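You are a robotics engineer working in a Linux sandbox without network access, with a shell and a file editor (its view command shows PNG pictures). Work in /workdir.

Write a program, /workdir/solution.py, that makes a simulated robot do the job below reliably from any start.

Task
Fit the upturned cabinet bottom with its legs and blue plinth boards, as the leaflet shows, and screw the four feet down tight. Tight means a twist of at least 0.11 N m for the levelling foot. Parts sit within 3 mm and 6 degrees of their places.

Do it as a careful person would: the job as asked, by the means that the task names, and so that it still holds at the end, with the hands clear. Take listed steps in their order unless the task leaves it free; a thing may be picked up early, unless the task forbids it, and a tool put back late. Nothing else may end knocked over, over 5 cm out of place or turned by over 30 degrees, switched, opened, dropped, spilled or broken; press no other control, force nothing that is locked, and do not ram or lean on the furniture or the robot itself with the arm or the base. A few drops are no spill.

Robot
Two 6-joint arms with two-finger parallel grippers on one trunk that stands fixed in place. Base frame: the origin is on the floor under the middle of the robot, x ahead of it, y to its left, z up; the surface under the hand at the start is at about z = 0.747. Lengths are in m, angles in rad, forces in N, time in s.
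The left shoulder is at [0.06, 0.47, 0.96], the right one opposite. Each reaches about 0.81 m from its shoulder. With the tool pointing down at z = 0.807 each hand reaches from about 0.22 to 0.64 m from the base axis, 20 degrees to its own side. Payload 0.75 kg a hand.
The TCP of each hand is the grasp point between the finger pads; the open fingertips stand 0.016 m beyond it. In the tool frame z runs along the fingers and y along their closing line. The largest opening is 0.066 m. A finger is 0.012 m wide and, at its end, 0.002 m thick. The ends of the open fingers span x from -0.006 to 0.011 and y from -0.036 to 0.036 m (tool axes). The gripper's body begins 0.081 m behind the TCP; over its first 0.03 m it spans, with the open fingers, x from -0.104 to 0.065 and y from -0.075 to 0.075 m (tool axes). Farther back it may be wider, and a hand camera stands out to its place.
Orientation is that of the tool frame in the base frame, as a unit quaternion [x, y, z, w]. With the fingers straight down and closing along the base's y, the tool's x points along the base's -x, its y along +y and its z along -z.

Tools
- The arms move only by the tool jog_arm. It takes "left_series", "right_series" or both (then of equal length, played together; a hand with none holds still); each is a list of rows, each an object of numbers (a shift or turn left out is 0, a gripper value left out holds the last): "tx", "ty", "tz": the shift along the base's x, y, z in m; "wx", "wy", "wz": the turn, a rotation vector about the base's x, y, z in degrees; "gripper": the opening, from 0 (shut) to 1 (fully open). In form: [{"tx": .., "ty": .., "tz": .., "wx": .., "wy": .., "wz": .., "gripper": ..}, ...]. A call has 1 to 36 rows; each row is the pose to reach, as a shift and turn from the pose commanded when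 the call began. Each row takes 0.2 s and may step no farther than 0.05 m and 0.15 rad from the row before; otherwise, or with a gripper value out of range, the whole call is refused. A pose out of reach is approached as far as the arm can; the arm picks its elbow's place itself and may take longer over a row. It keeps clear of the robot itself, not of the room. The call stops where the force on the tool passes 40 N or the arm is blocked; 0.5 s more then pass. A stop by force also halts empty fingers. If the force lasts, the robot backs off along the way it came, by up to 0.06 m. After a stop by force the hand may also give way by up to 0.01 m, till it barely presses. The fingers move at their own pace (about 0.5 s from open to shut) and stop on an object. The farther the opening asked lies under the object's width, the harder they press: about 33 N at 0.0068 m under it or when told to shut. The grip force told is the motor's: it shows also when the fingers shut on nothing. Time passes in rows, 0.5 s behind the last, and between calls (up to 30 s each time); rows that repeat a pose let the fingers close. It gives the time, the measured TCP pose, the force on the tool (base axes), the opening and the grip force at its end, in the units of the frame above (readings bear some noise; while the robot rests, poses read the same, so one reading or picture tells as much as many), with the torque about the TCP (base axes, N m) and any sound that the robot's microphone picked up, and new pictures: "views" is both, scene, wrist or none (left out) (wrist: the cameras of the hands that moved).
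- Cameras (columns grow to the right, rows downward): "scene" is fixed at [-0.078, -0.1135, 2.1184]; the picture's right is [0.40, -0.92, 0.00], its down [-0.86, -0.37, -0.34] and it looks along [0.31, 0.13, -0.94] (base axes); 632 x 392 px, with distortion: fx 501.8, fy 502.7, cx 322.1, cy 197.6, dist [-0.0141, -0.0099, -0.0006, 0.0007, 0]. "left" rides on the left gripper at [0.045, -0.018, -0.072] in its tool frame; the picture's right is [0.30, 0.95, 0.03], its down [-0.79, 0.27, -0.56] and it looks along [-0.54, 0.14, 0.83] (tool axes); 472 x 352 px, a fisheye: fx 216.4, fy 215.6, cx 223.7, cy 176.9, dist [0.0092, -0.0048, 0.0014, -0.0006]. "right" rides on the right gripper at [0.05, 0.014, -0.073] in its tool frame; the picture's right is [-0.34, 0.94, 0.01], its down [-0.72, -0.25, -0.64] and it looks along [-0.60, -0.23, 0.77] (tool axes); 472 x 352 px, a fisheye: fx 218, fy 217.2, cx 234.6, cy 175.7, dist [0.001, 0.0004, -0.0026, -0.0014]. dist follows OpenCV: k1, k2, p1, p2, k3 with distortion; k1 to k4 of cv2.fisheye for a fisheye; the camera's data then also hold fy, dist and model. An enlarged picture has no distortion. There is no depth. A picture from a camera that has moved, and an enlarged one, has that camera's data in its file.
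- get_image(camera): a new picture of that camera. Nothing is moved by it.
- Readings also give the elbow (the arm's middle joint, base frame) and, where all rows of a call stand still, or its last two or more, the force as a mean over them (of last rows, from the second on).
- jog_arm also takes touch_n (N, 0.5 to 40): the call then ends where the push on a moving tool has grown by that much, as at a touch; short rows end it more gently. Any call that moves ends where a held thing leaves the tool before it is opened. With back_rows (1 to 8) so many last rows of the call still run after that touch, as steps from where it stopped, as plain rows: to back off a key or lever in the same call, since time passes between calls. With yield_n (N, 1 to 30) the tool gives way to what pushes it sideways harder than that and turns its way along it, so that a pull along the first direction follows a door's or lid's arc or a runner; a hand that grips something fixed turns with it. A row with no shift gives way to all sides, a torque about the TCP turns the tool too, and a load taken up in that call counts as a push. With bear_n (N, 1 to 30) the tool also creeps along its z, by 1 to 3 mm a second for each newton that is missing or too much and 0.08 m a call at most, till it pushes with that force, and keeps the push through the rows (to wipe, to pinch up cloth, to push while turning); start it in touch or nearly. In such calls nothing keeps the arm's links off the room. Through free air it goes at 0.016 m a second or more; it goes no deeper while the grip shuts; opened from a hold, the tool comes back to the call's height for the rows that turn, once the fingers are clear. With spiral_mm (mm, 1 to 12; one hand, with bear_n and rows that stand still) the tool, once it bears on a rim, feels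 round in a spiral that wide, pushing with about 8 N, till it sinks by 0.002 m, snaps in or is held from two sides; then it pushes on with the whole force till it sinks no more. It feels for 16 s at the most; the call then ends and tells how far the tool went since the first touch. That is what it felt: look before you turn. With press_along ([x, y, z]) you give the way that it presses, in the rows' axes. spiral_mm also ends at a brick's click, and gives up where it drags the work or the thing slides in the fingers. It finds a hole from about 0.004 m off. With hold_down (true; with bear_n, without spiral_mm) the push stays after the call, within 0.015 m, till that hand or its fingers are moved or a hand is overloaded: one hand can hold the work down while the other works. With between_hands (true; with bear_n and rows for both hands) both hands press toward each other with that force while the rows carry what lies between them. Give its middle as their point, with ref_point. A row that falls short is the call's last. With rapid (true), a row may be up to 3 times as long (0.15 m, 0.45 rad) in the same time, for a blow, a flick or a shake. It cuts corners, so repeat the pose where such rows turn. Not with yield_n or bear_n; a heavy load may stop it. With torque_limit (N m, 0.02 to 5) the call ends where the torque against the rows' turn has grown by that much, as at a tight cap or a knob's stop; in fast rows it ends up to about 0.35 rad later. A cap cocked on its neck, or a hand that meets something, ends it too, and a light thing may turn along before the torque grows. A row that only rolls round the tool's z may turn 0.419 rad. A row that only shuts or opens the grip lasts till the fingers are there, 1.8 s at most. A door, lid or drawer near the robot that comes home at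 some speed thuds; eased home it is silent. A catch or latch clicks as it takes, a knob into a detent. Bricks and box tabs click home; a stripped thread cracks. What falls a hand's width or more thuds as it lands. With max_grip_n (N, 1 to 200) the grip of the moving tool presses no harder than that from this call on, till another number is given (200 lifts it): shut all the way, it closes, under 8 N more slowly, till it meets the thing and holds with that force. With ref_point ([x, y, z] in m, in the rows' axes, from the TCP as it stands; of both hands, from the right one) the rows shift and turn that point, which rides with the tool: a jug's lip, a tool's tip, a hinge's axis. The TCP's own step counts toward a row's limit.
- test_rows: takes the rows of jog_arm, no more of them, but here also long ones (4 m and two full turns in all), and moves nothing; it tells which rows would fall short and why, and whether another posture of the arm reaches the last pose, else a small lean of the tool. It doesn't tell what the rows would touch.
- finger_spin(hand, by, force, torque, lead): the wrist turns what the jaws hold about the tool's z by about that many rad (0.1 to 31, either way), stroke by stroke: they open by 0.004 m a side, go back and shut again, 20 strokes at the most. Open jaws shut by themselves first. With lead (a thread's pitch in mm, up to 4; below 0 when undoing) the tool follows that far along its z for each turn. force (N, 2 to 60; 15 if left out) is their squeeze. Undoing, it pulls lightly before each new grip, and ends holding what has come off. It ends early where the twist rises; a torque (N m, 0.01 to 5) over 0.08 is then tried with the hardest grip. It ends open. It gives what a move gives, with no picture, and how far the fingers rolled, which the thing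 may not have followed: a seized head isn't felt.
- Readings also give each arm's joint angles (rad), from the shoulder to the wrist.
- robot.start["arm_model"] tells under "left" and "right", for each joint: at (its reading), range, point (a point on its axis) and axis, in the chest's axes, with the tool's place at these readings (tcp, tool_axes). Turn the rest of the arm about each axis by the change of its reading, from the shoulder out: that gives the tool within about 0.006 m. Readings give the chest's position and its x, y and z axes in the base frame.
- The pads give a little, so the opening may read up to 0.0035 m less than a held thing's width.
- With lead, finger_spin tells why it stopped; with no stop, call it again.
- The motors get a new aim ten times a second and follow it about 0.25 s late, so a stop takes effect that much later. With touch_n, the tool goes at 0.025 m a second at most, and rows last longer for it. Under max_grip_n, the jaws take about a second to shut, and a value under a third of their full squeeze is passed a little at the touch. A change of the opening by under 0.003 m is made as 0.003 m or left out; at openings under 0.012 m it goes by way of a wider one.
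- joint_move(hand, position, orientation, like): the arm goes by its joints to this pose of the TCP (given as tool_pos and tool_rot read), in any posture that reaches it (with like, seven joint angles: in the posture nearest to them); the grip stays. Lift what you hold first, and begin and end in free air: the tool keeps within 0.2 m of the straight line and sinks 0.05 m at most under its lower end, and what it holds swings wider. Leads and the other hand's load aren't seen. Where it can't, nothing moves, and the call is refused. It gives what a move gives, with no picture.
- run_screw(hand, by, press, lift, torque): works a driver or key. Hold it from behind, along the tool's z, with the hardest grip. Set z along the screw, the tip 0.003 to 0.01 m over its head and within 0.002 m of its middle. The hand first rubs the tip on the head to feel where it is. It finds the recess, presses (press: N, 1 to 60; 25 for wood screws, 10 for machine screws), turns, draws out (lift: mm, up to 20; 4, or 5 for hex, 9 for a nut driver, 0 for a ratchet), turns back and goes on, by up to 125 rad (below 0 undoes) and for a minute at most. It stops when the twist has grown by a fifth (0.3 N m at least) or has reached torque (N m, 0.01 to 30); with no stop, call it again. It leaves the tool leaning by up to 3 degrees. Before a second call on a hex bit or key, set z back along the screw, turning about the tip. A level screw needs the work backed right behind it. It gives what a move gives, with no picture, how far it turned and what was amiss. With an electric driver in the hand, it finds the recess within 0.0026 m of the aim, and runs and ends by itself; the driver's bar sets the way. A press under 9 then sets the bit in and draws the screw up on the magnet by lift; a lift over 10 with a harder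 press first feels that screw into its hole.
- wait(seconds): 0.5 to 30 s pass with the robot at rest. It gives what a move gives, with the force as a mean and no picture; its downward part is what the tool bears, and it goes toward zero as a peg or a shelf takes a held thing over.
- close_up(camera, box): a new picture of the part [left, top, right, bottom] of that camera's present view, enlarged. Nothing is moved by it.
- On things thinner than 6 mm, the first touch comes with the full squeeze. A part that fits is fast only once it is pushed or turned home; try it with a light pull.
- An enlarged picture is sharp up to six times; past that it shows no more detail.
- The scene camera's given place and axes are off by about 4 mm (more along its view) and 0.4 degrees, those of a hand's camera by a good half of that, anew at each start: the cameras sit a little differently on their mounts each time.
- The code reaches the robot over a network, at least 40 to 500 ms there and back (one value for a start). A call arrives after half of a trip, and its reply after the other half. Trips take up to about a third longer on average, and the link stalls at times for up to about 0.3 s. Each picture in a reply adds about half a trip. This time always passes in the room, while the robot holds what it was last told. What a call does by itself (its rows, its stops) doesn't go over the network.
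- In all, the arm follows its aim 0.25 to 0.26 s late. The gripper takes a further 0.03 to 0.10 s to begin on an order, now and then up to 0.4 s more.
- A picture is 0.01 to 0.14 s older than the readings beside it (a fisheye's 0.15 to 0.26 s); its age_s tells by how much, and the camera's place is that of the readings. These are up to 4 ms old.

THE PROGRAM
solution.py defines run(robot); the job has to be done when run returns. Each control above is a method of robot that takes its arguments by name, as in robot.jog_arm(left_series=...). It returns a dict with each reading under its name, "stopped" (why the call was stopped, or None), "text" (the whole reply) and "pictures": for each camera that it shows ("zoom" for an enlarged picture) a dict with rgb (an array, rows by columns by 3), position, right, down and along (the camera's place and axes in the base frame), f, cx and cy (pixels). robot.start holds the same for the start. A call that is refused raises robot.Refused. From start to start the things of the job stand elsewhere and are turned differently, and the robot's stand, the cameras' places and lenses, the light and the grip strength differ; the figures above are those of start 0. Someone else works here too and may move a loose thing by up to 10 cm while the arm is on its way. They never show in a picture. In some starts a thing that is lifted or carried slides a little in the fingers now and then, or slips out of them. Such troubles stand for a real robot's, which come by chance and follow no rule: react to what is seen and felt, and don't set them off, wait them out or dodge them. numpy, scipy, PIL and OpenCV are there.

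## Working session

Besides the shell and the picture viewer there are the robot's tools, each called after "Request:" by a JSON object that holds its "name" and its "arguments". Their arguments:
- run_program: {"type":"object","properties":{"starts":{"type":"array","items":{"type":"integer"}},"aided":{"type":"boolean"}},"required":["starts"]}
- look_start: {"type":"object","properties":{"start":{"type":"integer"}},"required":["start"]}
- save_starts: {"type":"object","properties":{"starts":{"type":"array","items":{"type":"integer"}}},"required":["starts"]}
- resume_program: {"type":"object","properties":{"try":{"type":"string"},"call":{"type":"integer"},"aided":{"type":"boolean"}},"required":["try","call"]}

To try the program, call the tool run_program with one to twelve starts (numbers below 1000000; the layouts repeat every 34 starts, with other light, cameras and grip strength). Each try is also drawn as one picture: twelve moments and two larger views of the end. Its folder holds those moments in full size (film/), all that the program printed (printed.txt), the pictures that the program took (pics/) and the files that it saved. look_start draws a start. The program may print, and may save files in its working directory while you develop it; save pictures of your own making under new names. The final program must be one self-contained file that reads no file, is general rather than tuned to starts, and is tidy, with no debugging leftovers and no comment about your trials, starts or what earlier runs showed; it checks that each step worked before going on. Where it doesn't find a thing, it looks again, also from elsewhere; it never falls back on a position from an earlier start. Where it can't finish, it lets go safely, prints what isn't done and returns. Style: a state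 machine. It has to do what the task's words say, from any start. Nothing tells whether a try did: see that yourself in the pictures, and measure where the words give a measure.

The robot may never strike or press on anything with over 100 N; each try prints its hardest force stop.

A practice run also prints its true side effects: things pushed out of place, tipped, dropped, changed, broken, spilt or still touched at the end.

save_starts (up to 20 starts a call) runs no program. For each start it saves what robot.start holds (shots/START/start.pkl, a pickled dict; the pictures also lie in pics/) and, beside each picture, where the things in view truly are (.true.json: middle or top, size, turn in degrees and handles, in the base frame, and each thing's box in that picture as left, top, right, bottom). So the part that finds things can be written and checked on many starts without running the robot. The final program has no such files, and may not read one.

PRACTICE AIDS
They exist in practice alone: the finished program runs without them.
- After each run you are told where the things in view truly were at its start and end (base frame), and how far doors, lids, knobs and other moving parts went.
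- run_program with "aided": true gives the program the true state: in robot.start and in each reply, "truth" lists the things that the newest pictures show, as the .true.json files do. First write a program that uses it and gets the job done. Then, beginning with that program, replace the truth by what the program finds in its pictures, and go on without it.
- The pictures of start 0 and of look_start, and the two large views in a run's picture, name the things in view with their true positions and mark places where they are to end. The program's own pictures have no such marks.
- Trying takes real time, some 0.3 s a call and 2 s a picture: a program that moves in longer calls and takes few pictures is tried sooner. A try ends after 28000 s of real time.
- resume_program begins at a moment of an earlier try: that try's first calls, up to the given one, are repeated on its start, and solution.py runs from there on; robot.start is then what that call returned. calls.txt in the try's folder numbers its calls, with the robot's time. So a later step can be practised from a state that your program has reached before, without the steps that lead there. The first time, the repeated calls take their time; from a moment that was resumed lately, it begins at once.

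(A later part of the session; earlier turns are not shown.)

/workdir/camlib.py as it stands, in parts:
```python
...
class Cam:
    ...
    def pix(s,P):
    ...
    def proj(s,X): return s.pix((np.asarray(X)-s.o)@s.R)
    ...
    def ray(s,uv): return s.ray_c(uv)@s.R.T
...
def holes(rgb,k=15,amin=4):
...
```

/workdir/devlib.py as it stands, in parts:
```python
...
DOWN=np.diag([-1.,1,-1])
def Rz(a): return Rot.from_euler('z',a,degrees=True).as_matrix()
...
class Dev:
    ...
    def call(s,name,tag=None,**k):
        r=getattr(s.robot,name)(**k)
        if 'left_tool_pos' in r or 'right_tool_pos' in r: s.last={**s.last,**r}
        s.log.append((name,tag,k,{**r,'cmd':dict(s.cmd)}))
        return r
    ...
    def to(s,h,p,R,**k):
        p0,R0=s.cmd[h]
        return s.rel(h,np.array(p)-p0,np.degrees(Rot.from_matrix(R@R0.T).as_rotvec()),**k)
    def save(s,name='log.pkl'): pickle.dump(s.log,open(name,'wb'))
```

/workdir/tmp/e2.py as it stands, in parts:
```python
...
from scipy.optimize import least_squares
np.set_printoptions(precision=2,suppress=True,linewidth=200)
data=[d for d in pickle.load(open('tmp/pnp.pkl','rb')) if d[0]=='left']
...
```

```bash
cd /workdir; cat > tmp/e3.py <<'E'
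import sys; sys.path.insert(0,'/workdir')
import pickle,numpy as np
from camlib import *
from scipy.optimize import least_squares
np.set_printoptions(precision=2,suppress=True,linewidth=200,floatmode='fixed',sign=' ')
L=pickle.load(open('runs/006_start6/log.pkl','rb'))
W=np.array([[482.57,201.63,772.],[481.48,172.05,772.],[477.71,63.16,772.],[476.59,33.6,772.],[412.35,203.96,772.],[411.34,174.32,772.],[407.46,65.5,772.],[406.44,35.97,772.]])/1000
B=np.array([[.67,.74,0],[.74,-.67,0],[0,0,1]])
x=None;ref=None
for n,t,k,r in L:
    if n in('jog_arm','wait'): last=r
    if t=='left':
        c=Cam(r['pictures'][t]); h=holes(c.rgb)
        d=c.ray(h[:,:2]); e=W-c.o; e/=np.linalg.norm(e,axis=1)[:,None]; best=None
        for i in range(len(h)):
            for j in range(8):
                if d[i]@e[j]<np.cos(.2): continue
                Q=Rot.from_rotvec(np.cross(d[i],e[j])).as_matrix()
                M=np.linalg.norm((d@Q.T)[:,None]-e[None],axis=2); sc=np.minimum(M.min(0),.06).sum()
                if best is None or sc<best[0]: best=(sc,M)
        M=best[1]; J=np.nonzero(M.min(0)<.06)[0]; I=M.argmin(0)[J]
        f=lambda x:(c.pix((W[J]-c.o-x[:3])@Rot.from_rotvec(x[3:]).as_matrix()@c.R)-h[I,:2]).ravel()
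        s=least_squares(f,np.zeros(6)); x=s.x
        p=np.array(last[t+'_tool_pos']); Q=Rot.from_rotvec(x[3:]).as_matrix()
        R=Rot.from_quat(last['left_tool_rot']).as_matrix()
        dp=c.o+x[:3]+Q@(p-c.o)-p
        pc,Rc=last['cmd']['left']
        if ref is None: ref=(pc,Rc,dp,x[3:]); print(dp*1000,np.degrees(x[3:]))
        print(len(J),'cmd',(B@(pc-ref[0])*1000).round(),'rd-cmd',(B@(p-pc)*1000).round(1),(B@np.degrees(Rot.from_matrix(R@Rc.T).as_rotvec())).round(1),'true-rd',(B@(dp-ref[2])*1000).round(1),(B@np.degrees(x[3:]-ref[3])).round(1),'F',(B@last['left_force']).round(0))
from PIL import Image
Image.fromarray(np.hstack([r['pictures']['zoom']['rgb'] for n,t,k,r in L if t=='zoom'])).save('tmp/m.png')
E
sed -i 's/precision=2/precision=1/' tmp/e3.py; python3 tmp/e3.py
```

```text
[-2.3 -1.4  3.6] [-3.4 -0.3 -0.1]
7 cmd [ 0.0  0.0  0.0] rd-cmd [-2.3 -3.3  3.5] [ 1.3 -1.1  0.1] true-rd [ 0.0  0.0  0.0] [ 0.0  0.0  0.0] F [-2.0 -4.0  2.0]
7 cmd [ 0.0  0.0  0.0] rd-cmd [-2.2 -3.4  3.5] [ 1.3 -1.1  0.1] true-rd [ 0.1 -0.1 -0.1] [-0.0 -0.0 -0.0] F [-0.0 -3.0  1.0]
7 cmd [10.0 -0.0  0.0] rd-cmd [-1.6 -3.5  2.1] [ 1.3 -1.1  0.2] true-rd [ 0.6 -0.0 -0.0] [ 0.1 -0.1 -0.0] F [-0.0  3.0  2.0]
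7 cmd [ 13.0   0.0   0.0] rd-cmd [-2.9 -3.5  2.0] [ 1.2 -1.2  0.1] true-rd [ 0.3 -0.6 -0.2] [-0.2  0.1 -0.0] F [-1.0  1.0  1.0]
7 cmd [ 16.0   0.0   0.0] rd-cmd [-2.9 -3.5  1.9] [ 1.2 -1.2  0.1] true-rd [ 0.3 -0.1  0.2] [-0.0  0.0  0.0] F [-0.0  2.0  1.0]
7 cmd [ 14.0   0.0   0.0] rd-cmd [-0.8 -3.4  1.9] [ 1.2 -1.2  0.1] true-rd [ 0.3 -0.1  0.2] [-0.0  0.0  0.0] F [-1.0 -3.0 -0.0]
7 cmd [ 12.0   0.0   0.0] rd-cmd [ 1.2 -3.5  1.9] [ 1.2 -1.2  0.1] true-rd [ 0.3  0.1  0.3] [ 0.0 -0.0  0.0] F [ 1.0 -3.0  1.0]
7 cmd [ 10.0   0.0   0.0] rd-cmd [ 3.0 -4.0  1.9] [ 1.4 -1.1  0.1] true-rd [ 0.4 -0.2 -0.0] [-0.1  0.1  0.0] F [ 1.0 -7.0  0.0]
7 cmd [ 8.0  0.0  0.0] rd-cmd [ 3.3 -4.0  2.0] [ 1.4 -1.1  0.1] true-rd [ 0.3 -0.7 -0.1] [-0.3  0.1  0.0] F [ 1.0 -5.0 -1.0]
7 cmd [ 6.0 -0.0  0.0] rd-cmd [ 3.3 -4.2  2.0] [ 1.4 -1.1  0.1] true-rd [ 0.2 -0.5 -0.1] [-0.1  0.0 -0.0] F [ 1.0 -9.0 -0.0]
7 cmd [ 3.0 -0.0  0.0] rd-cmd [ 4.0 -4.0  1.8] [ 1.6 -1.1  0.1] true-rd [ 0.6 -0.5 -0.1] [-0.2 -0.1 -0.0] F [ 1.0 -9.0 -0.0]
7 cmd [-0.0 -0.0  0.0] rd-cmd [ 4.2 -4.1  1.9] [ 1.4 -1.1  0.1] true-rd [ 0.2 -0.3 -0.4] [-0.1 -0.0 -0.0] F [ 1.0 -4.0  1.0]
7 cmd [-10.0  -0.0   0.0] rd-cmd [ 2.3 -4.3  1.8] [ 1.6 -1.1 -0.0] true-rd [ 0.2 -0.6 -0.2] [-0.1 -0.1 -0.0] F [ 0.0 -8.0 -1.0]
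7 cmd [-0.0 -0.0  0.0] rd-cmd [-2.5 -3.8  1.8] [ 1.4 -1.1  0.1] true-rd [ 0.0 -0.5 -0.3] [-0.1 -0.0 -0.0] F [-1.0 -5.0  1.0]
7 cmd [-0.0 10.0  0.0] rd-cmd [-2.6 -5.4  1.2] [ 1.6 -1.1  0.1] true-rd [ 1.2 -0.8  0.2] [ 0.1 -0.4 -0.1] F [-0.0 -9.0 -1.0]
6 cmd [-0.0 13.0  0.0] rd-cmd [-2.7 -5.5  0.9] [ 1.6 -1.1 -0.0] true-rd [ 1.0 -0.4 -0.1] [-0.0 -0.3 -0.1] F [-0.0 -9.0 -1.0]
6 cmd [-0.0 16.0  0.0] rd-cmd [-2.6 -5.3  0.7] [ 1.7 -1.1 -0.0] true-rd [-0.9 -0.8 -0.4] [-0.2  0.4  0.0] F [ 0.0 -9.0 -1.0]
6 cmd [-0.0 14.0  0.0] rd-cmd [-2.0 -3.0  0.7] [ 1.4 -1.1 -0.0] true-rd [-0.5 -0.5 -0.3] [-0.1  0.2 -0.1] F [-1.0  1.0  1.0]
6 cmd [-0.0 12.0  0.0] rd-cmd [-2.0 -1.7 -1.2] [ 1.7 -1.1 -0.0] true-rd [ 0.6 -0.3 -0.2] [-0.0 -0.2 -0.1] F [-0.0  7.0  1.0]
7 cmd [-0.0 10.0  0.0] rd-cmd [-1.6 -3.0 -6.3] [ 2.2 -1.1 -0.0] true-rd [ 0.9 -1.2  0.1] [-0.2 -0.3 -0.1] F [ 0.0  8.0 -0.0]
7 cmd [-0.0  8.0  0.0] rd-cmd [-1.8 -3.4 -8.1] [ 2.5 -1.1 -0.0] true-rd [ 0.2 -0.5  0.1] [-0.1 -0.1 -0.0] F [-0.0 11.0 -1.0]
7 cmd [-0.0  6.0  0.0] rd-cmd [-1.5 -3.5 -7.8] [ 2.5 -1.1 -0.0] true-rd [ 0.2 -0.7 -0.3] [-0.2 -0.0 -0.0] F [-1.0 12.0  0.0]
7 cmd [-0.0  3.0  0.0] rd-cmd [-1.5 -3.3 -8.4] [ 2.5 -1.1 -0.0] true-rd [ 0.2 -0.1  0.1] [ 0.0 -0.1  0.0] F [ 0.0 11.0 -1.0]
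7 cmd [-0.0  0.0  0.0] rd-cmd [-1.4 -3.6 -7.7] [ 2.5 -1.0  0.1] true-rd [-0.1 -0.9 -0.2] [-0.3 -0.0 -0.0] F [-1.0 11.0 -1.0]
7 cmd [ -0.0 -10.0   0.0] rd-cmd [-1.1 -2.2 -8.3] [ 2.5 -1.0  0.1] true-rd [ 0.1 -0.3 -0.1] [-0.0 -0.1  0.1] F [-1.0 10.0 -0.0]
7 cmd [-0.0  0.0  0.0] rd-cmd [-1.3 -4.4  0.9] [ 1.6 -1.1  0.1] true-rd [ 0.3 -0.1 -0.2] [ 0.1 -0.1  0.0] F [-1.0 -9.0 -1.0]
7 cmd [-0.0  0.0 10.0] rd-cmd [-1.3 -4.4 -3.8] [ 2.0 -1.0 -0.0] true-rd [ 0.0 -0.6 -0.1] [-0.1 -0.0 -0.0] F [ 0.0 -5.0 -2.0]
7 cmd [-0.0  0.0 13.0] rd-cmd [-1.3 -4.7 -4.5] [ 2.3 -1.0 -0.0] true-rd [ 0.2 -0.0  0.1] [ 0.1 -0.1 -0.1] F [-0.0 -5.0 -2.0]
7 cmd [-0.0  0.0 16.0] rd-cmd [-1.4 -4.7 -5.8] [ 2.4 -1.1 -0.0] true-rd [-0.0 -0.9 -0.0] [-0.2 -0.1 -0.1] F [-0.0 -4.0 -3.0]
7 cmd [-0.0  0.0 14.0] rd-cmd [-1.3 -4.2 -3.8] [ 2.3 -1.0 -0.0] true-rd [-0.1 -0.4  0.0] [-0.0 -0.1 -0.1] F [-1.0  3.0 -1.0]
7 cmd [-0.0  0.0 12.0] rd-cmd [-1.2 -3.2 -1.8] [ 2.0 -1.1  0.1] true-rd [ 0.2 -0.7  0.1] [-0.2 -0.1 -0.1] F [-1.0  3.0 -0.0]
7 cmd [-0.0  0.0 10.0] rd-cmd [-1.4 -2.4  0.2] [ 1.7 -1.1 -0.0] true-rd [ 0.1 -0.6 -0.0] [-0.1 -0.1 -0.1] F [-1.0  2.0  1.0]
7 cmd [-0.0  0.0  8.0] rd-cmd [-1.4 -1.1  2.3] [ 1.3 -1.1 -0.0] true-rd [ 0.0 -0.7 -0.1] [-0.1 -0.1 -0.1] F [ 0.0  3.0  1.0]
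7 cmd [-0.0  0.0  6.0] rd-cmd [-1.5 -1.9  1.5] [ 1.3 -1.1 -0.0] true-rd [-0.1 -0.8 -0.4] [-0.2  0.0 -0.1] F [-1.0  3.0  2.0]
7 cmd [-0.0  0.0  3.0] rd-cmd [-1.3 -2.2  2.4] [ 1.3 -1.1 -0.0] true-rd [ 0.4 -0.2  0.0] [-0.0 -0.1 -0.0] F [-1.0  3.0  1.0]
7 cmd [-0.0  0.0  0.0] rd-cmd [-1.4 -2.0  3.9] [ 1.1 -1.2  0.1] true-rd [ 0.1 -0.3 -0.1] [-0.0 -0.0 -0.0] F [ 0.0  2.0  2.0]
7 cmd [ -0.0   0.0 -10.0] rd-cmd [-1.3 -1.8  5.6] [ 1.0 -1.1  0.1] true-rd [ 0.3 -0.1  0.0] [ 0.1 -0.1 -0.0] F [-0.0  1.0  2.0]
7 cmd [-0.0  0.0  0.0] rd-cmd [-1.2 -4.9 -3.1] [ 2.0 -1.1  0.1] true-rd [ 0.0 -0.6  0.1] [-0.1 -0.1 -0.0] F [-1.0 -6.0 -2.0]
7 cmd [-0.0  0.0  0.0] rd-cmd [-1.6 -4.9 -1.2] [ 2.1 -1.2 -0.6] true-rd [ 0.2 -0.3 -0.1] [-0.0 -0.1 -0.0] F [-0.0 -6.0 -1.0]
7 cmd [-0.0  0.0  0.0] rd-cmd [-1.5 -4.9 -1.2] [ 2.2 -1.3 -0.5] true-rd [-0.1 -0.8 -0.2] [-0.2 -0.0  0.0] F [-0.0 -4.0  0.0]
7 cmd [-0.0  0.0  0.0] rd-cmd [-1.3 -4.9 -1.2] [ 2.1 -1.2 -0.5] true-rd [ 0.0 -1.1 -0.4] [-0.2 -0.0 -0.0] F [ 1.0 -5.0 -0.0]
7 cmd [-0.0  0.0  0.0] rd-cmd [-1.6 -2.8 -1.3] [ 1.5 -1.2  0.2] true-rd [ 0.4 -0.3  0.1] [-0.0 -0.1 -0.0] F [-1.0  2.0 -0.0]
7 cmd [-0.0  0.0  0.0] rd-cmd [-1.7 -4.7 -1.2] [ 2.1 -1.1  0.3] true-rd [-0.0 -0.7 -0.2] [-0.2 -0.0  0.0] F [-1.0 -6.0 -1.0]
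7 cmd [-0.0  0.0  0.0] rd-cmd [-1.6 -2.3 -1.4] [ 1.4 -1.2  0.2] true-rd [ 0.3  0.4  0.2] [-0.1 -0.1  0.0] F [-1.0  4.0  1.0]
7 cmd [-0.0  0.0  0.0] rd-cmd [-2.0 -3.4 -1.4] [ 1.7 -1.3  0.2] true-rd [ 0.3 -0.4  0.0] [-0.0 -0.1  0.0] F [ 0.0 -2.0  0.0]
7 cmd [-0.0  0.0  0.0] rd-cmd [-2.1 -5.0 -1.3] [ 2.1 -1.3  0.3] true-rd [ 0.1 -0.2 -0.0] [-0.1  0.0 -0.0] F [-1.0 -4.0 -1.0]
7 cmd [-0.0  0.0  0.0] rd-cmd [-2.3 -4.2 -1.1] [ 1.9 -1.3  0.1] true-rd [ 0.1 -0.6 -0.1] [-0.2 -0.0 -0.0] F [-0.0 -5.0 -0.0]
7 cmd [-0.0  0.0  0.0] rd-cmd [ 0.1 -3.9 -1.3] [ 1.8 -1.6 -0.2] true-rd [ 0.5 -0.4  0.1] [-0.1 -0.2 -0.0] F [-1.0 -1.0  0.0]
7 cmd [-0.0  0.0  0.0] rd-cmd [ 3.7 -4.6 -1.1] [ 2.1 -1.3 -0.1] true-rd [ 0.1 -0.1 -0.1] [ 0.2 -0.1 -0.1] F [ 1.0 -5.0 -1.0]
7 cmd [-0.0  0.0  0.0] rd-cmd [ 2.9 -4.5 -1.1] [ 2.0 -1.5 -0.1] true-rd [-0.0 -0.8 -0.2] [-0.1 -0.1 -0.1] F [ 1.0 -6.0 -1.0]
7 cmd [-0.0  0.0  0.0] rd-cmd [ 1.3 -4.0 -0.9] [ 2.0 -1.0  0.0] true-rd [-0.1 -0.4 -0.3] [ 0.0 -0.1 -0.1] F [ 1.0 -6.0 -1.0]
7 cmd [-0.0  0.0  0.0] rd-cmd [-1.8 -4.0 -0.5] [ 1.9 -1.0 -0.1] true-rd [ 0.2 -0.6 -0.2] [-0.1 -0.2 -0.1] F [-1.0 -3.0  0.0]
7 cmd [-0.0  0.0  0.0] rd-cmd [-1.6 -3.4 -0.3] [ 1.8 -0.9 -0.1] true-rd [ 0.0 -0.1 -0.0] [-0.1  0.0 -0.1] F [-0.0  5.0  1.0]
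7 cmd [-0.0  0.0  0.0] rd-cmd [-1.9 -3.3 -0.2] [ 1.8 -1.3 -0.2] true-rd [ 0.8  0.2 -0.1] [ 0.0 -0.2  0.0] F [-0.0  2.0  1.0]
7 cmd [-0.0  0.0  0.0] rd-cmd [-1.7 -3.2 -0.1] [ 1.8 -1.0  0.0] true-rd [ 0.7  0.2  0.3] [-0.0 -0.1  0.0] F [-1.0  4.0  0.0]
7 cmd [-0.0  0.0  0.0] rd-cmd [-1.6 -3.0 -0.1] [ 1.7 -1.4 -0.2] true-rd [ 0.6 -0.5  0.1] [-0.3  0.1  0.1] F [ 0.0  6.0  1.0]
```

View /workdir/tmp/m.png

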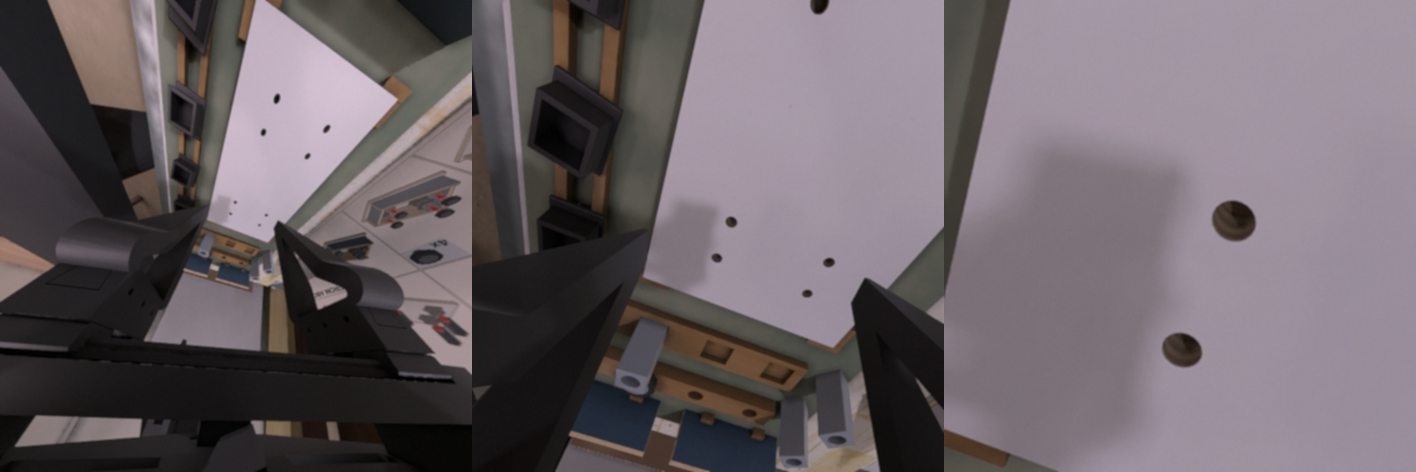

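```bash
cd /workdir; cat > solution.py <<'E'
import os,sys
sys.path.insert(0,'/workdir')
from devlib import *
from camlib import Cam
def run(robot):
    D=Dev(robot)
    D.to('left',[0.12,0.8,1.1],Rz(60)@DOWN,step=.045)
    D.to('right',[0.15,-0.75,1.1],Rz(-50)@DOWN,step=.045)
    r=D.call('get_image',tag='scene',camera='scene')
    c=Cam(r['pictures']['scene'])
    seen={}
    for t in sorted(r['truth'],key=lambda t:-t['tilt']):
        seen[t['name']]=seen.get(t['name'],0)+1
        if seen[t['name']]>2: continue
        u,v=c.proj(t['centre']); w=632/12; hh=392/12
        if 'long' in t['name']: w*=1.7; hh*=1.7
        u=np.clip(u,w,632-w); v=np.clip(v,hh,392-hh)
        D.call('close_up',tag=t,camera='scene',box=[int(x) for x in (u-w,v-hh,u+w,v+hh)])
    D.save()
E
```

```text
(no output)
```

Request:
{"name": "run_program", "arguments": {"starts": [20,30,17], "aided": true}}

```text
start 20: the program ran to its end; ended at 11 s after 13 calls; force stops 0; side effects: none; picture: runs/007_start20/film.png
truly, at the start (base frame, m): leg socket middle [0.411, 0.373, 0.768], turned -2.0 degrees; square leg middle [0.624, -0.247, 0.794], turned 30.0 degrees; leg socket middle [0.352, 0.075, 0.779], turned -16.0 degrees; square leg middle [0.438, -0.212, 0.796], turned 93.0 degrees; leg socket middle [0.354, -0.066, 0.779], turned 95.0 degrees; square leg middle [0.5, -0.207, 0.796], turned 95.0 degrees; leg socket middle [0.361, -0.126, 0.779], turned -86.0 degrees; square leg middle [0.6, -0.198, 0.794], turned 100.0 degrees; long plinth board middle [0.44, 0.183, 0.794], turned 5.0 degrees; short plinth board middle [0.42, -0.346, 0.794], turned -175.0 degrees; long plinth board middle [0.434, 0.262, 0.794], turned 8.0 degrees; short plinth board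 middle [0.572, -0.333, 0.794], turned -175.0 degrees; levelling foot middle [0.378, -0.314, 0.774], turned -74.0 degrees; levelling foot middle [0.443, -0.28, 0.777], turned -155.0 degrees; levelling foot middle [0.506, -0.274, 0.777], turned -18.0 degrees; levelling foot middle [0.568, -0.269, 0.777], turned 112.0 degrees
truly, at the end (base frame, m): leg socket middle [0.411, 0.373, 0.768], turned -2.0 degrees; square leg middle [0.624, -0.247, 0.794], turned 30.0 degrees; leg socket middle [0.352, 0.075, 0.779], turned -16.0 degrees; square leg middle [0.438, -0.212, 0.796], turned 93.0 degrees; leg socket middle [0.354, -0.066, 0.779], turned 95.0 degrees; square leg middle [0.5, -0.207, 0.796], turned 95.0 degrees; leg socket middle [0.361, -0.126, 0.779], turned -86.0 degrees; square leg middle [0.6, -0.198, 0.794], turned 100.0 degrees; long plinth board middle [0.44, 0.183, 0.794], turned 5.0 degrees; short plinth board middle [0.42, -0.346, 0.794], turned -175.0 degrees; long plinth board middle [0.434, 0.262, 0.794], turned 8.0 degrees; short plinth board middle [0.572, -0.333, 0.794], turned -175.0 degrees; levelling foot middle [0.378, -0.314, 0.774], turned -74.0 degrees; levelling foot middle [0.443, -0.28, 0.777], turned -155.0 degrees; levelling foot middle [0.506, -0.274, 0.777], turned -18.0 degrees; levelling foot middle [0.568, -0.269, 0.777], turned 112.0 degrees

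start 30: the program ran to its end; ended at 9 s after 13 calls; force stops 0; side effects: none; picture: runs/007_start30/film.png
truly, at the start (base frame, m): leg socket middle [0.389, 0.223, 0.786], turned -94.0 degrees; square leg middle [0.377, -0.071, 0.803], turned 86.0 degrees; leg socket middle [0.384, 0.151, 0.786], turned 86.0 degrees; square leg middle [0.438, -0.075, 0.803], turned 172.0 degrees; leg socket middle [0.382, 0.092, 0.786], turned 90.0 degrees; square leg middle [0.624, -0.026, 0.801], turned 178.0 degrees; leg socket middle [0.374, 0.007, 0.786], turned -94.0 degrees; square leg middle [0.614, -0.12, 0.801], turned -127.0 degrees; long plinth board middle [0.517, 0.285, 0.801], turned 0.0 degrees; short plinth board middle [0.4, -0.202, 0.801], turned 176.0 degrees; long plinth board middle [0.56, 0.482, 0.79], turned -3.0 degrees; short plinth board middle [0.55, -0.213, 0.801], turned 176.0 degrees; levelling foot middle [0.415, -0.269, 0.769], turned 69.0 degrees; levelling foot middle [0.433, -0.142, 0.784], turned 180.0 degrees; levelling foot middle [0.494, -0.146, 0.784], turned -4.0 degrees; levelling foot middle [0.696, -0.182, 0.769], turned 73.0 degrees
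truly, at the end (base frame, m): leg socket middle [0.389, 0.223, 0.786], turned -94.0 degrees; square leg middle [0.377, -0.071, 0.803], turned 86.0 degrees; leg socket middle [0.384, 0.151, 0.786], turned 86.0 degrees; square leg middle [0.438, -0.075, 0.803], turned 172.0 degrees; leg socket middle [0.382, 0.092, 0.786], turned 90.0 degrees; square leg middle [0.624, -0.026, 0.801], turned 178.0 degrees; leg socket middle [0.374, 0.007, 0.786], turned -94.0 degrees; square leg middle [0.614, -0.12, 0.801], turned -127.0 degrees; long plinth board middle [0.517, 0.285, 0.801], turned 0.0 degrees; short plinth board middle [0.4, -0.202, 0.801], turned 176.0 degrees; long plinth board middle [0.56, 0.482, 0.79], turned -3.0 degrees; short plinth board middle [0.55, -0.213, 0.801], turned 176.0 degrees; levelling foot middle [0.415, -0.269, 0.769], turned 69.0 degrees; levelling foot middle [0.433, -0.142, 0.784], turned 180.0 degrees; levelling foot middle [0.494, -0.146, 0.784], turned -4.0 degrees; levelling foot middle [0.696, -0.182, 0.769], turned 73.0 degrees

start 17: the program ran to its end; ended at 11 s after 13 calls; force stops 0; side effects: none; picture: runs/007_start17/film.png
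truly, at the start (base frame, m): leg socket middle [0.363, 0.321, 0.779], turned 100.0 degrees; square leg middle [0.35, 0.028, 0.795], turned 90.0 degrees; leg socket middle [0.357, 0.249, 0.779], turned -94.0 degrees; square leg middle [0.411, 0.024, 0.795], turned 86.0 degrees; leg socket middle [0.352, 0.177, 0.779], turned 90.0 degrees; square leg middle [0.471, 0.019, 0.795], turned -3.0 degrees; leg socket middle [0.345, 0.112, 0.779], turned 89.0 degrees; square leg middle [0.602, 0.004, 0.794], turned 123.0 degrees; long plinth board middle [0.485, 0.391, 0.794], turned -12.0 degrees; short plinth board middle [0.377, -0.124, 0.794], turned 176.0 degrees; long plinth board middle [0.506, 0.464, 0.794], turned -16.0 degrees; short plinth board middle [0.522, -0.114, 0.794], turned 176.0 degrees; levelling foot middle [0.431, -0.167, 0.762], turned -10.0 degrees; levelling foot middle [0.618, -0.07, 0.763], turned -87.0 degrees; levelling foot middle [0.467, -0.047, 0.777], turned 99.0 degrees; levelling foot middle [0.527, -0.052, 0.777], turned -52.0 degrees
truly, at the end (base frame, m): leg socket middle [0.363, 0.321, 0.779], turned 100.0 degrees; square leg middle [0.35, 0.028, 0.795], turned 90.0 degrees; leg socket middle [0.357, 0.249, 0.779], turned -94.0 degrees; square leg middle [0.411, 0.024, 0.795], turned 86.0 degrees; leg socket middle [0.352, 0.177, 0.779], turned 90.0 degrees; square leg middle [0.471, 0.019, 0.795], turned -3.0 degrees; leg socket middle [0.345, 0.112, 0.779], turned 89.0 degrees; square leg middle [0.602, 0.004, 0.794], turned 123.0 degrees; long plinth board middle [0.485, 0.391, 0.794], turned -12.0 degrees; short plinth board middle [0.377, -0.124, 0.794], turned 176.0 degrees; long plinth board middle [0.506, 0.464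, 0.794], turned -16.0 degrees; short plinth board middle [0.522, -0.114, 0.794], turned 176.0 degrees; levelling foot middle [0.431, -0.167, 0.762], turned -10.0 degrees; levelling foot middle [0.618, -0.07, 0.763], turned -87.0 degrees; levelling foot middle [0.467, -0.047, 0.777], turned 99.0 degrees; levelling foot middle [0.527, -0.052, 0.777], turned -52.0 degrees
```

```bash
cd /workdir; ls runs; python3 - <<'E'
import pickle,glob,numpy as np
from PIL import Image
for s in (20,30,17):
    L=pickle.load(open(glob.glob(f'runs/*_start{s}/log.pkl')[-1],'rb'))
    ims=[r['pictures']['zoom']['rgb'] for n,t,k,r in L if n=='close_up']
    print([(t['name'],t['tilt'],r['pictures']['zoom']['f']) for n,t,k,r in L if n=='close_up'])
    W=Image.new('RGB',(632*3,392*4))
    for i,im in enumerate(ims): W.paste(Image.fromarray((255*(im/255.)**.6).astype(np.uint8)),((i%3)*632,(i//3)*392))
    W.save(f'tmp/g{s}.png')
E
```

```text
002_start1
003_start6
005_start6
006_start6
007_start17
007_start20
007_start30
[('leg socket', 98, 3028.0), ('levelling foot', 11, 2999.8), ('square leg', 0, 2985.2), ('leg socket', 0, 2996.5), ('square leg', 0, 3011.5), ('long plinth board', 0, 1761.9), ('short plinth board', 0, 3025.6), ('long plinth board', 0, 1773.7), ('short plinth board', 0, 2985.2), ('levelling foot', 0, 3030.4)]
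[('levelling foot', 180, 2339.9), ('leg socket', 0, 2339.9), ('square leg', 0, 2328.6), ('leg socket', 0, 2307.8), ('square leg', 0, 2342.9), ('long plinth board', 0, 1367.0), ('short plinth board', 0, 2331.1), ('long plinth board', 0, 1356.2), ('short plinth board', 0, 2339.9), ('levelling foot', 0, 2290.7)]
[('levelling foot', 44, 2944.5), ('leg socket', 0, 2935.7), ('square leg', 0, 2931.2), ('leg socket', 0, 2933.5), ('square leg', 0, 2944.5), ('long plinth board', 0, 1726.0), ('short plinth board', 0, 2931.2), ('long plinth board', 0, 1726.0), ('short plinth board', 0, 2901.3), ('levelling foot', 0, 2901.3)]
```

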